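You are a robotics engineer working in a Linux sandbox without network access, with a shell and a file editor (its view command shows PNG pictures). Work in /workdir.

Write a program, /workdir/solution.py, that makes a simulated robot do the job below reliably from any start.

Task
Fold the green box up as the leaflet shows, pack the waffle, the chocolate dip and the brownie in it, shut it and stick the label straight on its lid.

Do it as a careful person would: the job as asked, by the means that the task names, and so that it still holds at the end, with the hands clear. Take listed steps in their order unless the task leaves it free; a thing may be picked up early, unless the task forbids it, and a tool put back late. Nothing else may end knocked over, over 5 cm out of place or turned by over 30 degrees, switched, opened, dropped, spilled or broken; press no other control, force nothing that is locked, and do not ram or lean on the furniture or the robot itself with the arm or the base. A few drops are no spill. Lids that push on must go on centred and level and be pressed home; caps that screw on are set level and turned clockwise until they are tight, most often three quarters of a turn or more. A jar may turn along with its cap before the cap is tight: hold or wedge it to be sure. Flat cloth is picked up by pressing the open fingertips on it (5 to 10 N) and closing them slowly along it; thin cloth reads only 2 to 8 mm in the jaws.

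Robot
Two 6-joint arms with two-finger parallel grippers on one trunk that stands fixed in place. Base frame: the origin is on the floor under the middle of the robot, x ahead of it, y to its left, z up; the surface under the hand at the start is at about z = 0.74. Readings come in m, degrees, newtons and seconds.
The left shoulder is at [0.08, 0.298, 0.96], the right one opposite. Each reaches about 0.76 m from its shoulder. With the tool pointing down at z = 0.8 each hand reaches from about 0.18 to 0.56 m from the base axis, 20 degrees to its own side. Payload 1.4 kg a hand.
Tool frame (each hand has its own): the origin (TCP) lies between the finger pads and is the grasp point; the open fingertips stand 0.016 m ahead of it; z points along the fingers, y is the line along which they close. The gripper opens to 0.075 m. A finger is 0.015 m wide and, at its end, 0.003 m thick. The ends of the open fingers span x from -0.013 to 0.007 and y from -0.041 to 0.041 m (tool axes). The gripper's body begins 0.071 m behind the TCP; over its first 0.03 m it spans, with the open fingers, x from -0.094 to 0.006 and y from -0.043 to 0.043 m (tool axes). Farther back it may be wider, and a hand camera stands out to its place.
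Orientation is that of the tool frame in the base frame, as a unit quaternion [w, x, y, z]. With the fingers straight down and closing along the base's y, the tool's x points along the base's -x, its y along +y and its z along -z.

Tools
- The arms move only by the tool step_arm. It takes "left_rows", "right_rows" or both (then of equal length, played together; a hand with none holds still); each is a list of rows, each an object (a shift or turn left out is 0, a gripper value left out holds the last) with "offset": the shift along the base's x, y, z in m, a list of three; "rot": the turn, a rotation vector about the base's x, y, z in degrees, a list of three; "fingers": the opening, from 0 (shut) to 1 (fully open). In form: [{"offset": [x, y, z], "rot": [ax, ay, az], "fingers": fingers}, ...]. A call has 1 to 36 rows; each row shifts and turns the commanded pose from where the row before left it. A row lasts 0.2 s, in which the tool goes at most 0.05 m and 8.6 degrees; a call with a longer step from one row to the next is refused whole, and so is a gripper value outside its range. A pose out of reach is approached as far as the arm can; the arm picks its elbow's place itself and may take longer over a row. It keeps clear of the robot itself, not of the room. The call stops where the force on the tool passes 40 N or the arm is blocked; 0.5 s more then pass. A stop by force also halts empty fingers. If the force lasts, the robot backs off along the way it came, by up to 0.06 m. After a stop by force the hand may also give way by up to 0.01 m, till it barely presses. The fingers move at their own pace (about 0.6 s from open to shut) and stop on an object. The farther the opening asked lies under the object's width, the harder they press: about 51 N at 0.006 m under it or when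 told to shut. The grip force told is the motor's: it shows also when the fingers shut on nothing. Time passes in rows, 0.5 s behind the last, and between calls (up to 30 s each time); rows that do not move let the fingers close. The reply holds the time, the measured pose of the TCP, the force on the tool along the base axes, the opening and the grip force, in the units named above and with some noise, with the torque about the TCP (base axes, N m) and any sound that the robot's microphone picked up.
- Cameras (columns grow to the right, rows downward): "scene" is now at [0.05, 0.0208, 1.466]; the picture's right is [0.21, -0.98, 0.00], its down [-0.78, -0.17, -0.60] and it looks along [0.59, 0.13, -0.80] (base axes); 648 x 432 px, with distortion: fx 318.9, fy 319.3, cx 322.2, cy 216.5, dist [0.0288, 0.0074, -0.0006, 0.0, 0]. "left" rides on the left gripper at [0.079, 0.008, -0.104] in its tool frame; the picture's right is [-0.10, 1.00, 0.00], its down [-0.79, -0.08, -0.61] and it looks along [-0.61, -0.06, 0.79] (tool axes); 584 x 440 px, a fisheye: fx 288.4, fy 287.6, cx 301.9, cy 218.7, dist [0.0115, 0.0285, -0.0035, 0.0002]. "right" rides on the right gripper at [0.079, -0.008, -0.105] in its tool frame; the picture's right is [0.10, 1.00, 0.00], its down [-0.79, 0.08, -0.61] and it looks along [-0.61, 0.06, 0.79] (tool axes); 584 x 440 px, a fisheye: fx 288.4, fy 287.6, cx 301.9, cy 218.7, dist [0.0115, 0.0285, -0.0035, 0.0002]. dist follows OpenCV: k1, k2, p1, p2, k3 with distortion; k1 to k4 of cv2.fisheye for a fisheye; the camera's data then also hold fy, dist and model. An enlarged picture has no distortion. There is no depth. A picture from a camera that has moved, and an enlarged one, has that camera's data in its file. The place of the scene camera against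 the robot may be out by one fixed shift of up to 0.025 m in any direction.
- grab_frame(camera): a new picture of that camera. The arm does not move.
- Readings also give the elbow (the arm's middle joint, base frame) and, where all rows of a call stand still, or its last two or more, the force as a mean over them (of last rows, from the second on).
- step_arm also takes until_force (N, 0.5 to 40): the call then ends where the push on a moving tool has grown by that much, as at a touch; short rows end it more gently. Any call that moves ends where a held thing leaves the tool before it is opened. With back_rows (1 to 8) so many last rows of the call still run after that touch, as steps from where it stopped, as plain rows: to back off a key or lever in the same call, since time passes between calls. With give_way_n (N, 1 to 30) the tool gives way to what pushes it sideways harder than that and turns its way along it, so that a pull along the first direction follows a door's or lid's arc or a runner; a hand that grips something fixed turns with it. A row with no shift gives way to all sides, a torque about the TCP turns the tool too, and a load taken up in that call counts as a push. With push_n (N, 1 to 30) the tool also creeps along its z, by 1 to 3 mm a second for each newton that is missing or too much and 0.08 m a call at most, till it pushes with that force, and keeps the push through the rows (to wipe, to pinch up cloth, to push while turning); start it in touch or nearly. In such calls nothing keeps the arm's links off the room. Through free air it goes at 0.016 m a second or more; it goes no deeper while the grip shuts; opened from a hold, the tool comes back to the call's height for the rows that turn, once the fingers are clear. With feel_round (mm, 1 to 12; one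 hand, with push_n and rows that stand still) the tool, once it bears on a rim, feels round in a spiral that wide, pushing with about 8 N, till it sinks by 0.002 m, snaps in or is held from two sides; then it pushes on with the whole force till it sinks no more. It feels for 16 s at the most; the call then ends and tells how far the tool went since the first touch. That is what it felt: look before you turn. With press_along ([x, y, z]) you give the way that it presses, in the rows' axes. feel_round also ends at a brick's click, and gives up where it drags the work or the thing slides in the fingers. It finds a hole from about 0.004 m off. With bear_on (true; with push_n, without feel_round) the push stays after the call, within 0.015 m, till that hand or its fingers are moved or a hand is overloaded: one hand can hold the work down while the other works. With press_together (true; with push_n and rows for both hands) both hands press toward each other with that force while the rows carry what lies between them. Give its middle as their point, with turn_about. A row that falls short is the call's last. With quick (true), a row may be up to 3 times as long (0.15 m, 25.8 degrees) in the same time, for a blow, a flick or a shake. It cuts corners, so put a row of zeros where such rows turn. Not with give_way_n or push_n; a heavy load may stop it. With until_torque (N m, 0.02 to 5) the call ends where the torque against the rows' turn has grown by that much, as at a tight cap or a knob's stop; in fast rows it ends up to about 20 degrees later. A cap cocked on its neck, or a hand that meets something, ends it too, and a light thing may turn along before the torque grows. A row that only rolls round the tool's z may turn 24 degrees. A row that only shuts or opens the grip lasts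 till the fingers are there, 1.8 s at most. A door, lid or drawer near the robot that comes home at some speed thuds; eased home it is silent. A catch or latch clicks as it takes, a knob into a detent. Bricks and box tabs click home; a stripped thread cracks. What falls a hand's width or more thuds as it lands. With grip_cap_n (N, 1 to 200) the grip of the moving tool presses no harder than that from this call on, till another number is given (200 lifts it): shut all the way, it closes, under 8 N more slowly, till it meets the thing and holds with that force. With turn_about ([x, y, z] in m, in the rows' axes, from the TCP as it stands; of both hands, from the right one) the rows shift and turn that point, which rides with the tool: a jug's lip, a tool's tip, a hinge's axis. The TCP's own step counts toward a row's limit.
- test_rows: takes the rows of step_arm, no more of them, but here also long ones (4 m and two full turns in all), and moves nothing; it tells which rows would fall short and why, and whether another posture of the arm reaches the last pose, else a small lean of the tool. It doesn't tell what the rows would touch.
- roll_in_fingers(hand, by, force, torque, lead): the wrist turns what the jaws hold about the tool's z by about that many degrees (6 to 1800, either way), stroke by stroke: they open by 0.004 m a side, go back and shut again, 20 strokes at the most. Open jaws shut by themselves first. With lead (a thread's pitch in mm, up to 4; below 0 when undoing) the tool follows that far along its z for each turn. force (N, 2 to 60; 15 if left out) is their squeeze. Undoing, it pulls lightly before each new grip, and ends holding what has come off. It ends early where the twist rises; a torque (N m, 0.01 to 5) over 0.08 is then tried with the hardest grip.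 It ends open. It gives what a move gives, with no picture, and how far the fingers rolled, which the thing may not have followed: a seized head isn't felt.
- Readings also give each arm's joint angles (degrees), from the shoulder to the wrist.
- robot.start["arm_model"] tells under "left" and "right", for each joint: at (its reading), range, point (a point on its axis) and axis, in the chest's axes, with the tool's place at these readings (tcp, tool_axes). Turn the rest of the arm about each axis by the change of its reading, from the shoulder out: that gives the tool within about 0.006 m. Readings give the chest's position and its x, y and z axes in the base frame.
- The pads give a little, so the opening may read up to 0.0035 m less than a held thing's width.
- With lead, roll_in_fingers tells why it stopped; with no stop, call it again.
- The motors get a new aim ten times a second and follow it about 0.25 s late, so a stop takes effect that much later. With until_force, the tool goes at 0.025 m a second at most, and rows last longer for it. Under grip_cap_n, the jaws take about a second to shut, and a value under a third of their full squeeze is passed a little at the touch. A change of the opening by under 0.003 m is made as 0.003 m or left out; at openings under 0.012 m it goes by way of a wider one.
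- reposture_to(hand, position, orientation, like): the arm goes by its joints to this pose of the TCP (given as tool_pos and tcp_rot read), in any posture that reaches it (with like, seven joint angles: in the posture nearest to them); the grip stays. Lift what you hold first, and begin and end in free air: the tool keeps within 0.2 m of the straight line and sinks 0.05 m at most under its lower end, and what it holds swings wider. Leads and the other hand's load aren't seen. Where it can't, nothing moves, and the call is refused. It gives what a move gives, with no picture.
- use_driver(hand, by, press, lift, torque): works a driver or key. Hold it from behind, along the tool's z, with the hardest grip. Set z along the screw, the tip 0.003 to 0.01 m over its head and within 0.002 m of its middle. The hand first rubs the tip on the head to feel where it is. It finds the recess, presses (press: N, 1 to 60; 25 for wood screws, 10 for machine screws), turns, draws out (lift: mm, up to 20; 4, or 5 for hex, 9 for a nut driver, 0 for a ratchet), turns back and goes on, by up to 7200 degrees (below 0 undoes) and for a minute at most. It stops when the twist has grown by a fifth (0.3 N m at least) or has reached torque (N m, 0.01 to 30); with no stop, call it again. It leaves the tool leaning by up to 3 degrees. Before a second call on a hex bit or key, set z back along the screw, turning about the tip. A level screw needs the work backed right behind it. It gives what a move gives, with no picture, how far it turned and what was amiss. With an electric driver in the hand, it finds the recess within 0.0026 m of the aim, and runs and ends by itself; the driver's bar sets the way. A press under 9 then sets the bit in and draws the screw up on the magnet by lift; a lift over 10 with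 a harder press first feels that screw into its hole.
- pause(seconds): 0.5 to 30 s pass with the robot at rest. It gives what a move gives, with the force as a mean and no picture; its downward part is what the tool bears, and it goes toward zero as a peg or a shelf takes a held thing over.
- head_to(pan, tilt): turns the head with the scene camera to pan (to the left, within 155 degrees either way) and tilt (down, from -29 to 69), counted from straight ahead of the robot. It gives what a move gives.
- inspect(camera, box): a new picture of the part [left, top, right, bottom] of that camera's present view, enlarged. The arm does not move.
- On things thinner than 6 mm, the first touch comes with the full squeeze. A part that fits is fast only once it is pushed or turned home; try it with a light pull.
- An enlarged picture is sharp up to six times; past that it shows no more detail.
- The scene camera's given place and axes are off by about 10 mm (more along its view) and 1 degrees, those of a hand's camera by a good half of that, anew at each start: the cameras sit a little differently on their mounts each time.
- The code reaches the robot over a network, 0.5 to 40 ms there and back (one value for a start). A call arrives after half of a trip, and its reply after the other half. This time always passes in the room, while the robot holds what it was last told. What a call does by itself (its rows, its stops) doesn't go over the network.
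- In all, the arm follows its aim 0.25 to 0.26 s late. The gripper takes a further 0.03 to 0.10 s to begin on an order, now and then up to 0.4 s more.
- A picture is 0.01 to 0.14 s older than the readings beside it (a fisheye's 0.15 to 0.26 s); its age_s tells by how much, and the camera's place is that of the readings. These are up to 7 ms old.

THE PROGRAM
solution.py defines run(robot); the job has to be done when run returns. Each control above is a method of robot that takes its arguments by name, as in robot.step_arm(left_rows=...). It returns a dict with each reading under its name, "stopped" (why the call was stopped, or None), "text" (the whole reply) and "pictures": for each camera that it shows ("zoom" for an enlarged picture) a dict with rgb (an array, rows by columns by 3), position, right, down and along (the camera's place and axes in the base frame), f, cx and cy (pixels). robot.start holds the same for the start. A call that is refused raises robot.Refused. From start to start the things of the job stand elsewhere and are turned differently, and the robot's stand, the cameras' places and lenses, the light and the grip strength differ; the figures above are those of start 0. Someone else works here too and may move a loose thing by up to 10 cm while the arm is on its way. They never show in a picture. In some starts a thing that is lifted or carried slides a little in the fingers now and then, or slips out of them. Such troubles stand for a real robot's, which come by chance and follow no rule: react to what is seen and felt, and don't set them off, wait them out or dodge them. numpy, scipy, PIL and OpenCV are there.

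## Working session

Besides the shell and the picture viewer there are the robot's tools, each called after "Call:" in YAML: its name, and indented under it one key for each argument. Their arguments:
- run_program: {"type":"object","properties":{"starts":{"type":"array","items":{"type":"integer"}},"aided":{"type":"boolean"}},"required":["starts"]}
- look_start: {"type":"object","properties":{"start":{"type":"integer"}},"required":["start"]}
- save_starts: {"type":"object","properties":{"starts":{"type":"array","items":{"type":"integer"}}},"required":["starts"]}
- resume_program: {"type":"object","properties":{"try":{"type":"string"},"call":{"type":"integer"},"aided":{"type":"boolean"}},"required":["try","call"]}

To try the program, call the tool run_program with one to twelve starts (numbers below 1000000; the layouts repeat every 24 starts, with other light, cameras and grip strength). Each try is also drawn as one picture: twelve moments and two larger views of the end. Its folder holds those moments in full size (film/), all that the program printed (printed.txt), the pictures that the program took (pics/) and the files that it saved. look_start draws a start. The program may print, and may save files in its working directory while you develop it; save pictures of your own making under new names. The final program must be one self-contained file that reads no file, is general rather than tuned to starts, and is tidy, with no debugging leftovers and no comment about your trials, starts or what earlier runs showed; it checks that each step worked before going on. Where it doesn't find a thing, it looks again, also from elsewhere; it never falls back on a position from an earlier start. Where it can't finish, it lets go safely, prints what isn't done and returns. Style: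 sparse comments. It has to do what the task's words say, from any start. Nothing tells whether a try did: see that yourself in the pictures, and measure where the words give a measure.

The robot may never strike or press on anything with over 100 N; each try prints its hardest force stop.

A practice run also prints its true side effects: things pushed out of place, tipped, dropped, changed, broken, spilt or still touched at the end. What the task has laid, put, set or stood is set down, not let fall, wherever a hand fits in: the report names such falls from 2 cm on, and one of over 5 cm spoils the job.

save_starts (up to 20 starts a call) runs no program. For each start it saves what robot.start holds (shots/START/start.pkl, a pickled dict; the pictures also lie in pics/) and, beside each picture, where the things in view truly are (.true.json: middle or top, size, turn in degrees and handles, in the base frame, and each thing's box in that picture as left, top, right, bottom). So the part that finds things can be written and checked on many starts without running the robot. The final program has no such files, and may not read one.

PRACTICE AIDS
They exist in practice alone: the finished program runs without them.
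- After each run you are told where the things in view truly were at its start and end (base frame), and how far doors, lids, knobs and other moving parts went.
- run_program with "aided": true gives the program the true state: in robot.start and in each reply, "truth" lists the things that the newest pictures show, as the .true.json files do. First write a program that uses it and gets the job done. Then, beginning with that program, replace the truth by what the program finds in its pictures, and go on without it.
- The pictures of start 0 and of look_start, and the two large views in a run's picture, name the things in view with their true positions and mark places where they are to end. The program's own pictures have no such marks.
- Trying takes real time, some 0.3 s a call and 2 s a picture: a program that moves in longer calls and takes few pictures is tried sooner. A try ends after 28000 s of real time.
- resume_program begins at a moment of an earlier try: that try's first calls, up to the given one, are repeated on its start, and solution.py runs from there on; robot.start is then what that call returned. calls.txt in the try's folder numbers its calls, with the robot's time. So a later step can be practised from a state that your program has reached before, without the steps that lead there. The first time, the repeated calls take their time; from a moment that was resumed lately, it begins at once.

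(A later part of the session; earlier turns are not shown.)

```bash
cd /workdir && cat src/56_food.py src/57_layout.py src/80_main.py
```

```text
# ---------------------------------------------------------------- food
# A thing's frame lies on the table under its middle, with x along its length.

FOOD = {"waffle": mm(120, 56, 18), "chocolate dip": mm(52, 52, 17), "brownie": mm(65, 45, 16)}
FEEDER = mm(120, 118, 75)
GENTLE = 4.0


def patch(size, step=0.012):
    return grid(*(np.linspace(-a / 2, a / 2, int(a / step) + 2) for a in size[:2]))


def distance(F, size, P):
    """How far these points lie outside a thing's footprint."""
    Q = np.abs(apply(inv(F), P)[..., :2]) - size[:2] / 2
    return beyond(Q[..., 0], Q[..., 1])


def grasp(turn, lean, along=0):
    """The hand in a thing's frame: jaws across its width at turn 0, leaning toward the camera's side."""
    low = 3 + 7 * abs(np.sin(np.radians(lean)))
    return pose(R=rz(turn)) @ tool(mm(along + (9 - low) * tan(lean), 0, low), (tan(lean), 0, -1), (-1, 0, 0))


def span(name, G):
    return FOOD[name][int(abs(G[1, 1]) > 0.7)]


class Packer(Slider):
    def can_take(self, name, F, G):
        """Whether the left hand can go to this grasp, clear of the box and with its open fingers clear of the other food."""
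        fingers = apply(F @ G, grid((-0.02, 0, 0.008), (-0.043, -0.035, 0.035, 0.043)) + TIP)
        if any(distance(P, FOOD[other], fingers).min() < 0.003 for other, P in self.food.items() if other != name):
            return False
        q, ease = self.left.comfort(F @ G)
        return ease > 2 and self.left.room(q, self.obstacles()) > 0.004

    def packing(self, name, F):
        """A grasp for this food at F, and the hand's pose in the box frame that sets it down; None if there is none.

        The hand has to lean toward the box's front, so that its wrist stays off the upright lid."""
        if name == "waffle":
            tilted = pose(mm(-22, 27, 0)) @ hinge(mm(0, -28, 0), (1, 0, 0), np.radians(18))
            choices = [(grasp(turn, lean), tilted @ grasp(180, lean)) for lean in (0, 8, 16, 24) for turn in (0, 180)]
        elif name == "brownie":
            choices = [(grasp(turn, lean), pose(mm(-32, -25, 0), rz(90)) @ grasp(0, lean)) for lean in (17, 21) for turn in (90, 270)]
        else:
            tilted = pose(mm(44, -25, 0)) @ hinge(mm(-22, 0, 0), (0, -1, 0), np.radians(6)) @ pose(R=rz(90))
            ahead = np.degrees(np.arctan2(F[1, 3] - 0.3, F[0, 3] - 0.06)) - yaw_of(F)
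            choices = [(grasp(ahead + turn, lean), tilted @ grasp(0, lean)) for lean in (17, 21) for turn in (0, -30, 30, -60, 60, -90, 90)]
        return next(((G, T) for G, T in choices if self.can_take(name, F, G)), None)

    def grasps(self, name):
        """Any grasps that serve to move this food on the table, the best first."""
        turns = range(0, 360, 20) if name == "chocolate dip" else (0, 180, 90, 270) if name == "brownie" else (0, 180)
        leans = (0, 14, -14, 28, -28, 38, -38, 46)
        for along in (0, -20, 20, -40, 40) if name == "waffle" else (0,):
            yield from (G for lean in leans for turn in turns for G in [grasp(turn, lean, along)] if self.can_take(name, self.food[name], G))

    def free_places(self, name, taken):
        """Places on the table for this food that are clear of the points `taken`, the nearest first."""
        now, size = self.food[name], FOOD[name]
        others = [apply(F, patch(FOOD[other] + 0.02)) for other, F in self.food.items() if other != name]
        taken = np.concatenate([taken] + others)
        places = [pose([x, y, TABLE], rz(yaw_of(now) + turn)) for turn in range(-90, 91, 30)
                  for x in np.arange(self.table_front + 0.04, 0.6, 0.02) for y in np.arange(0.15, self.table_left - 0.03, 0.02)]
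        for F in sorted(places, key=lambda F: gap(F, now) @ np.array([1, 0.001]) + 0.5 * abs(F[0, 3] - 0.42)):
            x, y, _ = apply(F, patch(size, 1)).T
            if x.min() > self.table_front + 0.015 and y.max() < self.table_left - 0.025 and distance(F, size, taken).min() > 0.012:
                yield F

    def take_up(self, name, G):
        """Looks again from just above, then grips gently; False if the food isn't in the jaws."""
        arm = self.left
        self.approach(arm, raised(self.food[name] @ G, 0.04), 1.0, tolerance=None)
        before = self.food[name]
        if not self.look_closely(name) or gap(before, self.food[name])[0] > 0.015 or not self.can_take(name, self.food[name], G):
            return False
        T = self.food[name] @ G
        self.go({arm: raised(T, 0.026)}, tolerance=0.002)
        self.go({arm: T}, step=0.005, tolerance=0.0015)
        self.grip(arm, 0.0, grip_cap_n=GENTLE)
        self.trace("gripped " + name, arm)
        if -0.017 < arm.width - span(name, G) < 0.006:
            return self.go({arm: raised(arm.goal, 0.03)}, step=0.01)
        self.grip(arm, 1.0)
        return False

    def set_down(self, T, clear, opening, back=np.zeros(3)):
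        """Carries the food to the hand's pose T, coming down from `back` of it, and lets go; False if it was lost on the way."""
        arm, width = self.left, self.left.width
        held = self.play({arm: self.transit(arm, lifted(arm.goal, clear), lifted(shifted(T, back), clear))}) and arm.width > width - 0.008
        if held:
            self.settle([arm], 0.002)
            held = (self.go({arm: raised(shifted(T, back / 4), 0.022)}, step=0.012, tolerance=0.002)
                    and self.go({arm: T}, step=0.004, tolerance=0.0015))
        self.trace("set down", arm)
        self.grip(arm, min(1.0, (width + opening) / OPEN))
        return held

    def move_aside(self, name, taken):
        """Moves food to a free place, if possible one from which it can be packed."""
        grasps = list(islice(self.grasps(name), 6))
        if not grasps:
            return self.pull_in(name, taken)
        places = ((F, G) for F in self.free_places(name, taken) for G in grasps if self.can_take(name, F, G))
        first = next(places, None)
        if first is None:
            raise Trouble("there is no free place for the %s" % name)
        F, G = next((found for found in chain([first], islice(places, 400)) if self.packing(name, found[0])), first)
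        if self.take_up(name, G) and self.set_down(F @ G, 0.04, 0.02):
            self.food[name] = F
        self.go({self.left: raised(self.left.goal, 0.05)}, step=0.012)

    def pull_in(self, name, taken):
        """Draws food that is too far off for a grasp toward the robot, with a fingertip lightly on its top."""
        arm, size = self.left, FOOD[name]
        shoulder = np.r_[arm.chain.points[0, :2], TABLE + size[2]]

        def touch():
            spots = apply(self.food[name], patch(np.maximum(size - [0.045, 0.036, 0], 0.002), 1) + [0, 0, size[2]])
            spot = min(spots, key=lambda p: np.linalg.norm(p - shoulder))
            out = unit(spot - shoulder)
            poses = [tool(spot, out * tan(lean) - [0, 0, 1], -out) @ pose(mm(-6, 0, 0)) for lean in range(20, 55, 2)]
            return next((T for T in poses if arm.comfort(T)[1] > 2), poses[-1]), spot

        T, spot = touch()
        way = np.array([0.5, max(spot[1], self.B[1, 3] + 0.27), spot[2]]) - spot
        lane = np.concatenate([apply(shifted(self.food[name], k * way), patch(size + 0.03)) for k in np.linspace(0, 1.2, 9)])
        for other, F in self.food.items():
            if other != name and distance(F, FOOD[other], lane).min() < 0 and next(self.grasps(other), None) is not None:
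                return self.move_aside(other, np.r_[taken, lane])
        self.approach(arm, raised(T, 0.03), 0.0, clear=0.06, tolerance=None)
        if self.look_closely(name):
            T, _ = touch()
            self.go({arm: raised(T, 0.008)}, step=0.008, tolerance=0.002)
            self.go({arm: T}, step=0.003, loads={arm: [0, 0, -2]})
            self.trace("touch", arm)
            self.go({arm: shifted(T, 0.1 * way)}, step=0.006, loads={arm: 1.5 * unit(way) - [0, 0, 2]})
            self.go({arm: shifted(T, way)}, step=0.01)
            self.trace("pulled", arm)
        self.go({arm: raised(arm.T, 0.05)}, step=0.012, loads={arm: np.zeros(3)})

    def pack(self, name):
        arm = self.left
        G, T = self.packing(name, self.food[name])
        if not self.take_up(name, G):
            return
        T = self.B @ T
        if self.set_down(T, 0.095, 0.008, self.force(0, -0.02 * (name == "waffle"), 0)):
            if name == "waffle":
                self.play({arm: [shifted(T, self.force(0, -0.002, 0.004))] * 2})
                self.grip(arm, (FOOD[name][1] - 0.006) / OPEN)
                self.trace("pushed", arm)
                self.grip(arm, (FOOD[name][1] + 0.004) / OPEN)
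        self.go({arm: [shifted(arm.goal, -0.02 * T[:3, 2]), raised(shifted(arm.goal, -0.04 * T[:3, 2]), 0.06)]}, step=0.012)
# ---------------------------------------------------------------- making room

BLANK = np.r_[EDGE_POINT[EDGE_OPEN][::2], grid(np.arange(-0.2, 0.21, 0.04), (-0.03, 0.01, 0.04)),
              grid(np.arange(-0.12, 0.13, 0.04), np.arange(-0.1, 0.23, 0.04))]


def elbow_room(side, wide):
    """Where the fingers work beside the flat blank, in the box frame."""
    return np.r_[grid(side * np.arange(0.24, 0.245 + wide + 0.005, 0.005), np.arange(-0.015, 0.08, 0.015)),
                 grid(side * np.arange(0.15, 0.165 + wide, 0.01), np.arange(-0.15, 0.17, 0.02))]


class Arranger(Packer):
    def choose_place(self):
        """Where the box is folded: lid away from the robot, and far enough from the feeder."""
        x = max(0.422, self.table_front + 0.07)
        for y in np.arange(0.05, 0.22, 0.005):
            self.place = pose([x, y, TABLE + CARD], rz(-90))
            if (distance(self.feeder, FEEDER, apply(self.place, elbow_room(1, 0.048))).min() > 0
                    and distance(self.feeder, FEEDER, apply(self.place, BLANK)).min() > 0.02):
                break
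        self.packing_place = pose([max(0.43, self.table_front + 0.09), 0.1, TABLE + CARD], rz(-181))

    def slide_route(self):
        """Poses that take the blank to its place: to a spot with room, round, and on."""
        start, goal = (np.r_[apply(T, HUB)[:2], yaw_of(T)] for T in (self.B, self.place))
        turn = wrap(goal[2] - start[2])
        now = apply(self.B, BLANK)
        room = min(0.02, distance(self.feeder, FEEDER, now).min() - 0.002)
        farthest = max(now[:, 0].max(), apply(self.place, BLANK)[:, 0].max()) + 0.012
        best = np.inf, None
        for by in (turn, turn - 360 * np.sign(turn))[:1 + (abs(turn) > 100)]:
            end = np.r_[goal[:2], start[2] + by]
            routes = [[start, end]] + [[start, (x, y, start[2] + early * by), (x, y, end[2]), end] for early in (0, 0.3)
                                       for x in goal[0] + np.array([-0.03, 0, 0.03]) for y in np.arange(-0.04, 0.22, 0.025)]
            for route in routes:
                stops = [pose([x, y, TABLE + CARD], rz(yaw)) @ pose(-HUB) for a, b in zip(route, route[1:])
                         for x, y, yaw in np.linspace(a, b, int(np.linalg.norm(np.subtract(b, a) * [50, 50, 0.15])) + 2)[1:]]
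                swept = np.array([apply(T, BLANK) for T in stops])
                cost = (len(stops) + 4000 * max(0, room - distance(self.feeder, FEEDER, swept).min())
                        + 3000 * max(0, swept[..., 0].max() - farthest) + 100 * swept[..., 1].max())
                if cost < best[0]:
                    best = cost, stops
        return best[1]

    def needed(self, route):
        return np.concatenate([apply(T, BLANK) for T in route] 
                              + [apply(self.place, elbow_room(-1, 0.022)), apply(self.packing_place, patch(mm(260, 200), 0.03))])

    def arrange(self):
        """Clears the food out of the blank's way and slides the blank to its place."""
        self.tried = np.zeros(len(SPOTS))
        for _ in range(30):
            route = self.slide_route()
            taken = self.needed(route)
            blocking = [name for name, F in self.food.items() if distance(F, FOOD[name], taken).min() < 0.005]
            d, a = gap(self.B, self.place)
            if blocking:
                taken = np.r_[taken, apply(self.B, BLANK)]
                self.move_aside(max(blocking, key=lambda name: self.food[name][1, 3]), taken)
                self.park([self.left])
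                self.survey()
            elif d > 0.009 or a > 3:
                turned = np.cumsum([gap(A, B)[1] for A, B in zip([self.B] + route, route)])
                self.drag([T for T, by in zip(route, turned) if by <= turned[-1] / (turned[-1] // 62 + 1) + 3])
                self.look_flat()
            else:
                return
        raise Trouble("the flat box can't be brought to a place for folding")
# ---------------------------------------------------------------- the whole job

class Job(Labeller):
    def until(self, step, arm, crease, low, high=360, tries=4):
        """Repeats a step till this crease is seen between these angles."""
        for self.attempt in range(tries):
            if low < self.angles[crease] < high:
                return
            step(arm)
            self.park([arm])
            self.look(crease)
        if not low < self.angles[crease] < high:
            raise Trouble("the box's %s panel stays at %.0f degrees" % (crease, self.angles[crease]))

    def fold_left(self):
        L, R = self.arms
        self.hold(R, (-0.55, 0, -1))
        self.look()
        self.until(self.crease_back_ear, L, "bearL", 83)
        self.until(self.lift_front_ear, L, "fearL", 9)
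        self.until(self.lift_front_wall, L, "front", 15, tries=2)
        self.until(self.flatten_front_ear, L, "fearL", -90, 12)
        self.mark("wall20")
        self.until(self.overbend_front_wall, L, "front", 78)
        self.until(self.crease_front_ear, L, "fearL", 84)
        self.until(self.lift_side, L, "outerL", 25)
        self.let_go(R)
        self.park([R])

    def fold_right(self):
        L, R = self.arms
        self.hold(L, (0.3, 0.65, -1), 23, 17)
        self.look()
        self.until(self.crease_back_ear, R, "bearR", 83)
        self.until(self.crease_front_ear, R, "fearR", 84)
        self.until(self.lift_side, R, "outerR", 25)
        self.until(self.right_front_wall, R, "front", 84)

    def lock_sides(self):
        L, R = self.arms
        self.raise_back_wall(R)
        self.go({L: L.goal @ pose([0, 0, -0.12])})
        self.park([L])
        self.look("back")
        if self.angles["back"] < 80:
            raise Trouble("the back wall is not up")
        self.mark("free")
        self.roll_side(L)
        if self.clicks < 2:
            raise Trouble("the left side is not locked")
        self.release(R, 0.25, 0.07)
        self.park([R])
        self.look()
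        self.mark("left")
        self.roll_side(R)
        if self.clicks < 2:
            raise Trouble("the right side is not locked")
        self.release(R)
        self.release(L)
        self.park()
        self.look()

    def pack_food(self):
        self.hold_side(self.left)
        self.turn_box(self.left, self.packing_place)
        self.release(self.left)
        self.park()
        self.look()
        self.mark("turned")
        for name in FOOD:
            for _ in range(7):
                self.survey()
                if name not in self.food:
                    break
                if self.packing(name, self.food[name]):
                    self.pack(name)
                else:
                    self.move_aside(name, apply(self.B, patch(mm(260, 200), 0.03)))
                self.park([self.left])
            else:
                raise Trouble("the %s is not in the box" % name)

    def fold_wing(self, arm):
        if self.angles["wing" + "LR"[arm.side > 0]] < 40:
            self.swing_wing(arm)
            self.park([arm])
            self.look("wing" + "LR"[arm.side > 0])
        self.squeeze_wing(arm)

    def fold_wings(self):
        L, R = self.arms
        y = max(0.02, apply(self.feeder, patch(FEEDER, 1))[:, 1].max() + 0.16)
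        places = [pose([x, y, TABLE + CARD], rz(-90)) for x in max(0.425, self.place[0, 3]) + np.array([0, 0.015, 0.03])]
        self.hold_side(L)
        self.turn_box(L, next((B for B in places if self.label_plan(B)), places[0]))
        self.bear({L: [0, 0, -16]})
        self.look()
        self.until(self.fold_wing, R, "wingR", 84)
        self.release(L)
        self.park([L])
        self.look()
        self.hold_side(R)
        self.look()
        self.until(self.fold_wing, L, "wingL", 84)

    def shut_lid(self):
        L, R = self.arms
        self.swing_tuck(L)
        self.release(R)
        self.clasp_lid(R)
        self.park([L])
        self.lower_lid(R)
        self.park([R])
        self.look("lid")
        self.until(self.press_lid, R, "lid", 88, tries=2)

    def stick_label(self):
        self.park()
        self.survey()
        arm, style = self.label_plan(self.B) or (self.right, (40, 45, 1))
        note("label plan", arm.hand, style)
        if not self.peel_label(arm, style):
            raise Trouble("the label was not picked up")
        self.lay_label(arm, style)
        self.park()
        self.survey()
        self.rub_label()
        self.park()
        self.look()

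    def work(self):
        for step in (self.calibrate, self.survey, self.choose_place, self.arrange, self.fold_left, self.fold_right,
                     self.lock_sides, self.pack_food, self.fold_wings, self.shut_lid, self.stick_label):
            step()
            self.mark(step.__name__)
```

```bash
cd /workdir && cat src/60_fold.py
```

```text
# ---------------------------------------------------------------- folding

class Folder(Arranger):
    """Moves that fold the box. Places are in mm in the box frame; s is -1 on the left and 1 on the right."""

    def at(self, tip, along, camera=(0, -1, 0), finger=None, width=OPEN):
        """Tool pose; with `finger` (a direction), the tip of the finger on that side goes to `tip`."""
        T = tool(mm(*tip), along, camera)
        if finger is not None:
            T = T @ pose([0, -width / 2 * np.sign(T[:3, 1] @ finger), 0])
        return self.B @ T

    def on_panel(self, name, angles, tip, along, camera):
        return panel_poses(self.B, angles)[name] @ tool(mm(*tip), along, camera)

    def spot(self, name, point, **angles):
        """A point of a panel, in the box frame, with some creases at other angles than they are now."""
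        return apply(panel_poses(np.eye(4), {**self.angles, **angles})[name], mm(*point)) * 1000

    def turning(self, T, point, axis, torque):
        """The force at the fingertips that puts this torque on a crease."""
        axis = self.force(*axis)
        lever = apply(T, TIP) - apply(self.B, mm(*point))
        lever -= axis * (lever @ axis)
        return torque * np.cross(axis, lever) / (lever @ lever)

    def hold(self, arm, along, u=30, v=20, newtons=18):
        T = self.at((arm.side * u, v, 0), along)
        self.approach(arm, raised(T, 0.007), 0.0, tolerance=None)
        self.go({arm: T}, step=0.003)
        self.bear({arm: [0, 0, -newtons]})

    def let_go(self, arm, up=0.11):
        self.bear({arm: np.zeros(3)}, 3)
        self.go({arm: raised(arm.goal, up)})

    def edge_stroke(self, arm, crease, v, edge, stages):
        """Catches a side flap's edge with one pad and takes it through stages of (places, inward force).

        Places are counted outward and up from the crease. At first only friction lifts the edge."""
        s, holder, (x, z) = arm.side, self.other(arm), edge
        hold, harder = holder.load.copy(), min(self.attempt, 2)

        def pad(x, z):
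            return arm.eased(self.at((s * (crease + x), v, z), (-s * tan(np.interp(x, [110, 135], [7, 1])), 0, -1),
                                     finger=(s, 0, 0)), self.B[:3, 0])

        def push(points, newtons, step, down=0):
            inward = self.force(-s * newtons, 0, 0)
            self.go({arm: [pad(*p) for p in points]}, step=step,
                    loads={arm: inward - [0, 0, down], holder: hold - 0.45 * inward})

        if z < 16:
            down = 3.5 + 0.7 * harder
            self.approach(arm, pad(x + 10, 5), 1.0, tolerance=0.005)
            push([(x + 9, -2), (x + 6, -3)], 0, 0.003, down)
            push([(x + 2, -3), (x - 2, -3)], 7, 0.003, down)
            push([(x - 3, -3), (x - 4, -3)], 9.5 + harder, 0.003, down - 0.5)
            push([(x - 2, max(7, z)), polar(15, np.hypot(x, z) - 2)], 7 + harder, 0.003)
        else:
            self.approach(arm, pad(x + 14, max(3, z - 22)), 1.0, tolerance=0.005)
            push([(x - 4, max(3, z - 22))], 3, 0.004)
        for points, newtons in stages:
            points = [p for p in points if p[0] < x - 3]
            if points:
                push(points, newtons if z < 16 else min(newtons, 3), 0.006 if newtons else 0.009)
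        return pad

    def crease_back_ear(self, arm):
        pad = self.edge_stroke(arm, 100, 84, polar(self.angles["bear" + "LR"[arm.side > 0]], 56.3), (
            ([polar(a, 52) for a in (20, 28, 36)], 6), ([(34, 31), (26, 31)], 3.5), ([polar(a, 40) for a in (62, 75)], 0.5),
            ([polar(a, 42) for a in range(85, 176, 10)], 0)))
        self.bear({arm: [0, 0, -6]}, 7)
        self.trace("flat", arm)
        self.go({arm: [pad(*polar(a, r)) for a, r in ((160, 44), (130, 46), (100, 50), (80, 60), (80, 90))]},
                step=0.015, loads={arm: np.zeros(3)})

    def lift_front_ear(self, arm):
        pad = self.edge_stroke(arm, 100, -90, polar(self.angles["fear" + "LR"[arm.side > 0]], 56.3), (
            ([polar(a, 52) for a in (20, 24, 28)], 2.8), ([polar(a, 45) for a in (34, 47)], 0), ([polar(47, 45)], 0)))
        self.go({arm: [pad(62, 25), pad(66, 60)]}, step=0.012)

    def lift_front_wall(self, arm):
        """Takes the raised ear as a handle, bends the front wall up by it and lays the ear flat again."""
        s, name = arm.side, "fear" + "LR"[arm.side > 0]

        def leaning(wall, lean):
            return self.on_panel(name, {"front": wall, name: 55}, (s * 126, -92, -0.8), (-s, tan(lean), 0), (0, -1, 0))

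        lean = max((12, 15, 18, 21), key=lambda lean: min(arm.comfort(leaning(wall, lean))[1] for wall in (0, 56)))
        T = leaning(0, lean)
        lower = apply(inv(self.B), apply(T, TIP) - 0.015 * T[:3, 1] * np.sign(T[2, 1])) * 1000

        def under(x, z):
            return shifted(T, self.force(s * (100 + x) - lower[0], 0, z - lower[2]) / 1000)

        self.approach(arm, under(68, 5), 0.4, tolerance=0.003)
        self.go({arm: [under(50, 5), under(40, 8), T]}, step=0.006)
        self.grip(arm, 0.0)
        self.go({arm: [leaning(a, lean) for a in (10, 20, 30, 40, 50, 56, 45, 35, 25)]}, turn=4)
        self.grip(arm, 0.4)
        self.go({arm: arm.goal @ pose([0, 0, -0.045])})

    def flatten_front_ear(self, arm):
        s, name = arm.side, "fear" + "LR"[arm.side > 0]
        wall = self.angles["front"] - 4

        def tip(w):
            p = apply(panel_poses(np.eye(4), {"front": wall, name: w})[name], mm(s * 146, -100, 1)) * 1000
            return self.at(p, (-s * 0.25, 0, -1))

        self.approach(arm, tip(45), 0.0, tolerance=None)
        self.go({arm: [tip(w) for w in (30, 15, 0, -8, -8, 15, 45)]}, step=0.005)

    def overbend_front_wall(self, arm):
        s = arm.side

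        def tip(x, z, lean):
            return self.at((s * 40, -61.6 - x, z), (0, tan(lean), -1), (s, 0, 0))

        def arc(angles, radius, lean, torque):
            path = [tip(*polar(a, radius), lean) for a in angles]
            self.go({arm: path}, step=0.008, loads={arm: self.turning(path[-1], (0, -61.6, 0), (-1, 0, 0), torque)})

        first = self.angles["front"]
        x, z = polar(first, 67.7)
        self.approach(arm, tip(x + 20, max(6, z - 22), 25), 0.0, tolerance=0.004)
        self.go({arm: tip(x - 3, max(6, z - 22), 25)}, step=0.006)
        for angles in ((20, 35), (50, 65), (80, 95), (110, 125)):
            if angles[0] > first - 5:
                arc(angles, 54, 24, 0.3 if angles[0] > 1.6 * first else 0.08)
        arc((135, 145), 56, 15, 0.4)
        for torque in (0.9, 1.15, 1.35, 1.5):
            arc((163,), 56, 15, torque)
            if np.linalg.norm(arm.force) > 30:
                break
        self.bear({arm: arm.load}, 12)
        self.trace("flat", arm)
        self.go({arm: [tip(*polar(a, 54), 15) for a in (155, 140)]}, step=0.01, loads={arm: np.zeros(3)})
        self.go({arm: [tip(*polar(a, 54), 15) for a in (120, 100, 85)] + [tip(25, 60, 10), tip(25, 100, 10)]}, step=0.015)

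    def crease_front_ear(self, arm):
        """Sweeps the upright ear round with a fingertip, low down so that the wall isn't pushed over."""
        s, wall = arm.side, min(self.angles["front"], 86) - 4

        def tip(w, up=0, off=4):
            (c, n), roll = polar(w, 1), np.interp(w, [10, 90], [70, 50])
            front, out = np.interp(w, [0, 40, 100, 150], [0.6, 0.45, 0, -0.3]), np.interp(w, [0, 60, 120, 170], [0, 0.25, 0.3, 0.2])
            ahead, inward = polar(roll, 1)
            z = 11 + up + max(0, 35 * n * np.cos(np.radians(wall)))
            return self.at((s * (100 + 35 * c + off * n), -61.6 + 35 * n - off * c, z), (-s * out, front, -1),
                           (-s * inward, -ahead, -front * ahead - out * inward))

        first = self.angles["fear" + "LR"[s > 0]] - 8
        self.approach(arm, tip(first, off=15), 0.0, tolerance=0.004)
        for last, newtons in ((30, 1), (90, 1.3), (150, 2.2), (180, 2.5)):
            if last > first:
                c, n = polar(last, newtons)
                self.go({arm: [tip(w) for w in np.linspace(first, last, int(last - first) // 10 + 2)]}, step=0.01,
                        loads={arm: self.force(-s * n, c, 0)})
                first = last
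        self.trace("flat", arm)
        self.go({arm: [tip(w, up) for w, up in ((160, 0), (140, 15), (115, 35), (95, 55), (80, 85))]}, step=0.015,
                loads={arm: np.zeros(3)})

    def side_edge(self, side):
        u, _, z = self.spot("inner" + "LR"[side > 0], (side * 242.5, 0, 0))
        return side * u - 103.3, z

    def lift_side(self, arm):
        pad = self.edge_stroke(arm, 103.3, 0, self.side_edge(arm.side), (
            ([(126, 41), (116, 46)], 4), ([(100, 52), (86, 59)], 2), ([polar(45, 102), polar(55, 104)], 0.5),
            ([polar(a, r) for a, r in ((65, 108), (75, 112), (87, 116), (99, 118))], 0)))
        self.bear({arm: np.zeros(3)})
        self.trace("up", arm)
        self.go({arm: [pad(*polar(a, r)) for a, r in ((70, 120), (55, 126), (42, 140), (40, 165), (50, 190))]}, step=0.02)

    def raise_back_wall(self, arm):
        """Pinches the back ear's corner lightly, so that it pivots between the pads, and carries it round."""
        s, name, holder = arm.side, "bear" + "LR"[arm.side > 0], self.other(arm)

        def pinch(wall):
            """The ear is turned in a little on the way, so that the fingers pass the front ear."""
            square, turned = (panel_poses(self.B, {"back": wall, name: w})[name] for w in (90, np.interp(wall, [20, 70], [90, 111])))
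            T = tool(apply(square, mm(s * 144, 104, -0.8)), self.force(0, tan(np.interp(wall, [0, 70], [12, 39])), -1), self.force(0, -1, 0))
            return turned @ inv(square) @ arm.eased(T, self.B[:3, 0]) @ pose(mm(-1, 0, 8))

        self.approach(arm, pinch(0), 0.4, tolerance=0.002)
        self.grip(arm, 0.0, grip_cap_n=24)
        torque = 0.6
        for wall in (15, 30, 45, 60, 75, 88, 96):
            pull = self.turning(pinch(wall), (0, 61.6, 0), (1, 0, 0), torque)
            self.go({arm: [pinch(wall - 7), pinch(wall)]}, step=0.005, loads={arm: pull, holder: [*(-0.7 * pull[:2]), -24]})
            torque = np.clip(torque + 6 * arm.lag @ unit(pull), 0.3, 1.1)
        self.play({arm: [arm.T] * 4}, loads={arm: [0, 0, -18], holder: np.zeros(3)})

    def right_front_wall(self, arm):
        def tip(v):
            return self.at((arm.side * 65, v, 45), (-arm.side * 0.2, tan(25), -1), (arm.side, 0, 0))

        self.approach(arm, tip(-90 - 60 * np.cos(np.radians(self.angles["front"]))), 0.0, tolerance=None)
        self.go({arm: tip(-68)}, step=0.006, loads={arm: self.force(0, 2, 0)})
        self.trace("righted", arm)
        self.go({arm: [tip(-85), raised(tip(-85), 0.05)]}, step=0.012, loads={arm: np.zeros(3)})

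    def roll_side(self, arm):
        """One fingertip pushes the side up and over; the other then backs the outer wall while the jaws close."""
        s, width, self.clicks = arm.side, 0.05, 0

        def tip(a, z, lean=30):
            return self.at((s * a, -5, z), (-s * tan(lean), tan(25 + min(lean, 0) / 3), -1), finger=(-s, 0, 0), width=width)

        def push(poses, a, z):
            self.go({arm: poses}, step=0.008, turn=3, loads={arm: self.force(s * a, 0, z)})

        def about(centre, radius, angle):
            return np.add(centre, polar(angle, radius))

        first = self.angles["outer" + "LR"[s > 0]]
        a, z = about((103.3, 0), 139.2, first)
        self.approach(arm, tip(a + 16, z - 22), width / OPEN, clear=0.16, tolerance=None)
        push([tip(*about((108, 0), 112, w)) for w in np.linspace(first + 5, 90, 6)], -1.5, 0)
        push([tip(*about((104, 68), 43, w)) for w in (105, 120, 135)], -3, -3)
        push([tip(*about((103, 70), 42, w)) for w in (150, 165, 180)], 0, -4)
        push([tip(60, 55, 20), tip(59, 40, 10), tip(64, 25, 0), tip(69, 14, -12)], 0, -2)
        self.grip(arm, 0.0, grip_cap_n=35)
        self.trace("shut", arm)
        self.grip(arm, 0.0, grip_cap_n=10)
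        self.go({arm: tip(75, 22, 0)}, step=0.004, turn=3, loads={arm: np.zeros(3)})
        self.press_ridge(arm)

    def press_ridge(self, arm):
        """Slides the jaws down the double wall till the palm presses its ridge and the tabs go home."""
        def astride(z):
            return self.at((arm.side * 100, 11, z), (0, tan(44), -1))

        self.grip(arm, 0.0, grip_cap_n=5)
        self.go({arm: astride(16)}, step=0.006, turn=3)
        self.trace("leaned %s" % self.clicks, arm)
        arm.contact = PALM
        for newtons in (12, 19, 25, 30):
            self.go({arm: [astride(10)] * 3}, step=0.003, loads={arm: [0, 0, -newtons]})
            self.trace("palm %s" % self.clicks, arm)
            if arm.force[2] > 31:
                break
        self.play({arm: [arm.T] * 3}, loads={arm: [0, 0, -12]})
        self.grip(arm, 0.0, grip_cap_n=30)

    def release(self, arm, fingers=0.42, back=0.09):
        """Opens the jaws and draws the hand back along the fingers."""
        self.play({arm: [arm.T] * 3}, loads={arm: np.zeros(3)})
        arm.contact = TIP
        self.grip(arm, fingers, grip_cap_n=200)
        self.go({arm: arm.goal @ pose([0, 0, -back])})
```

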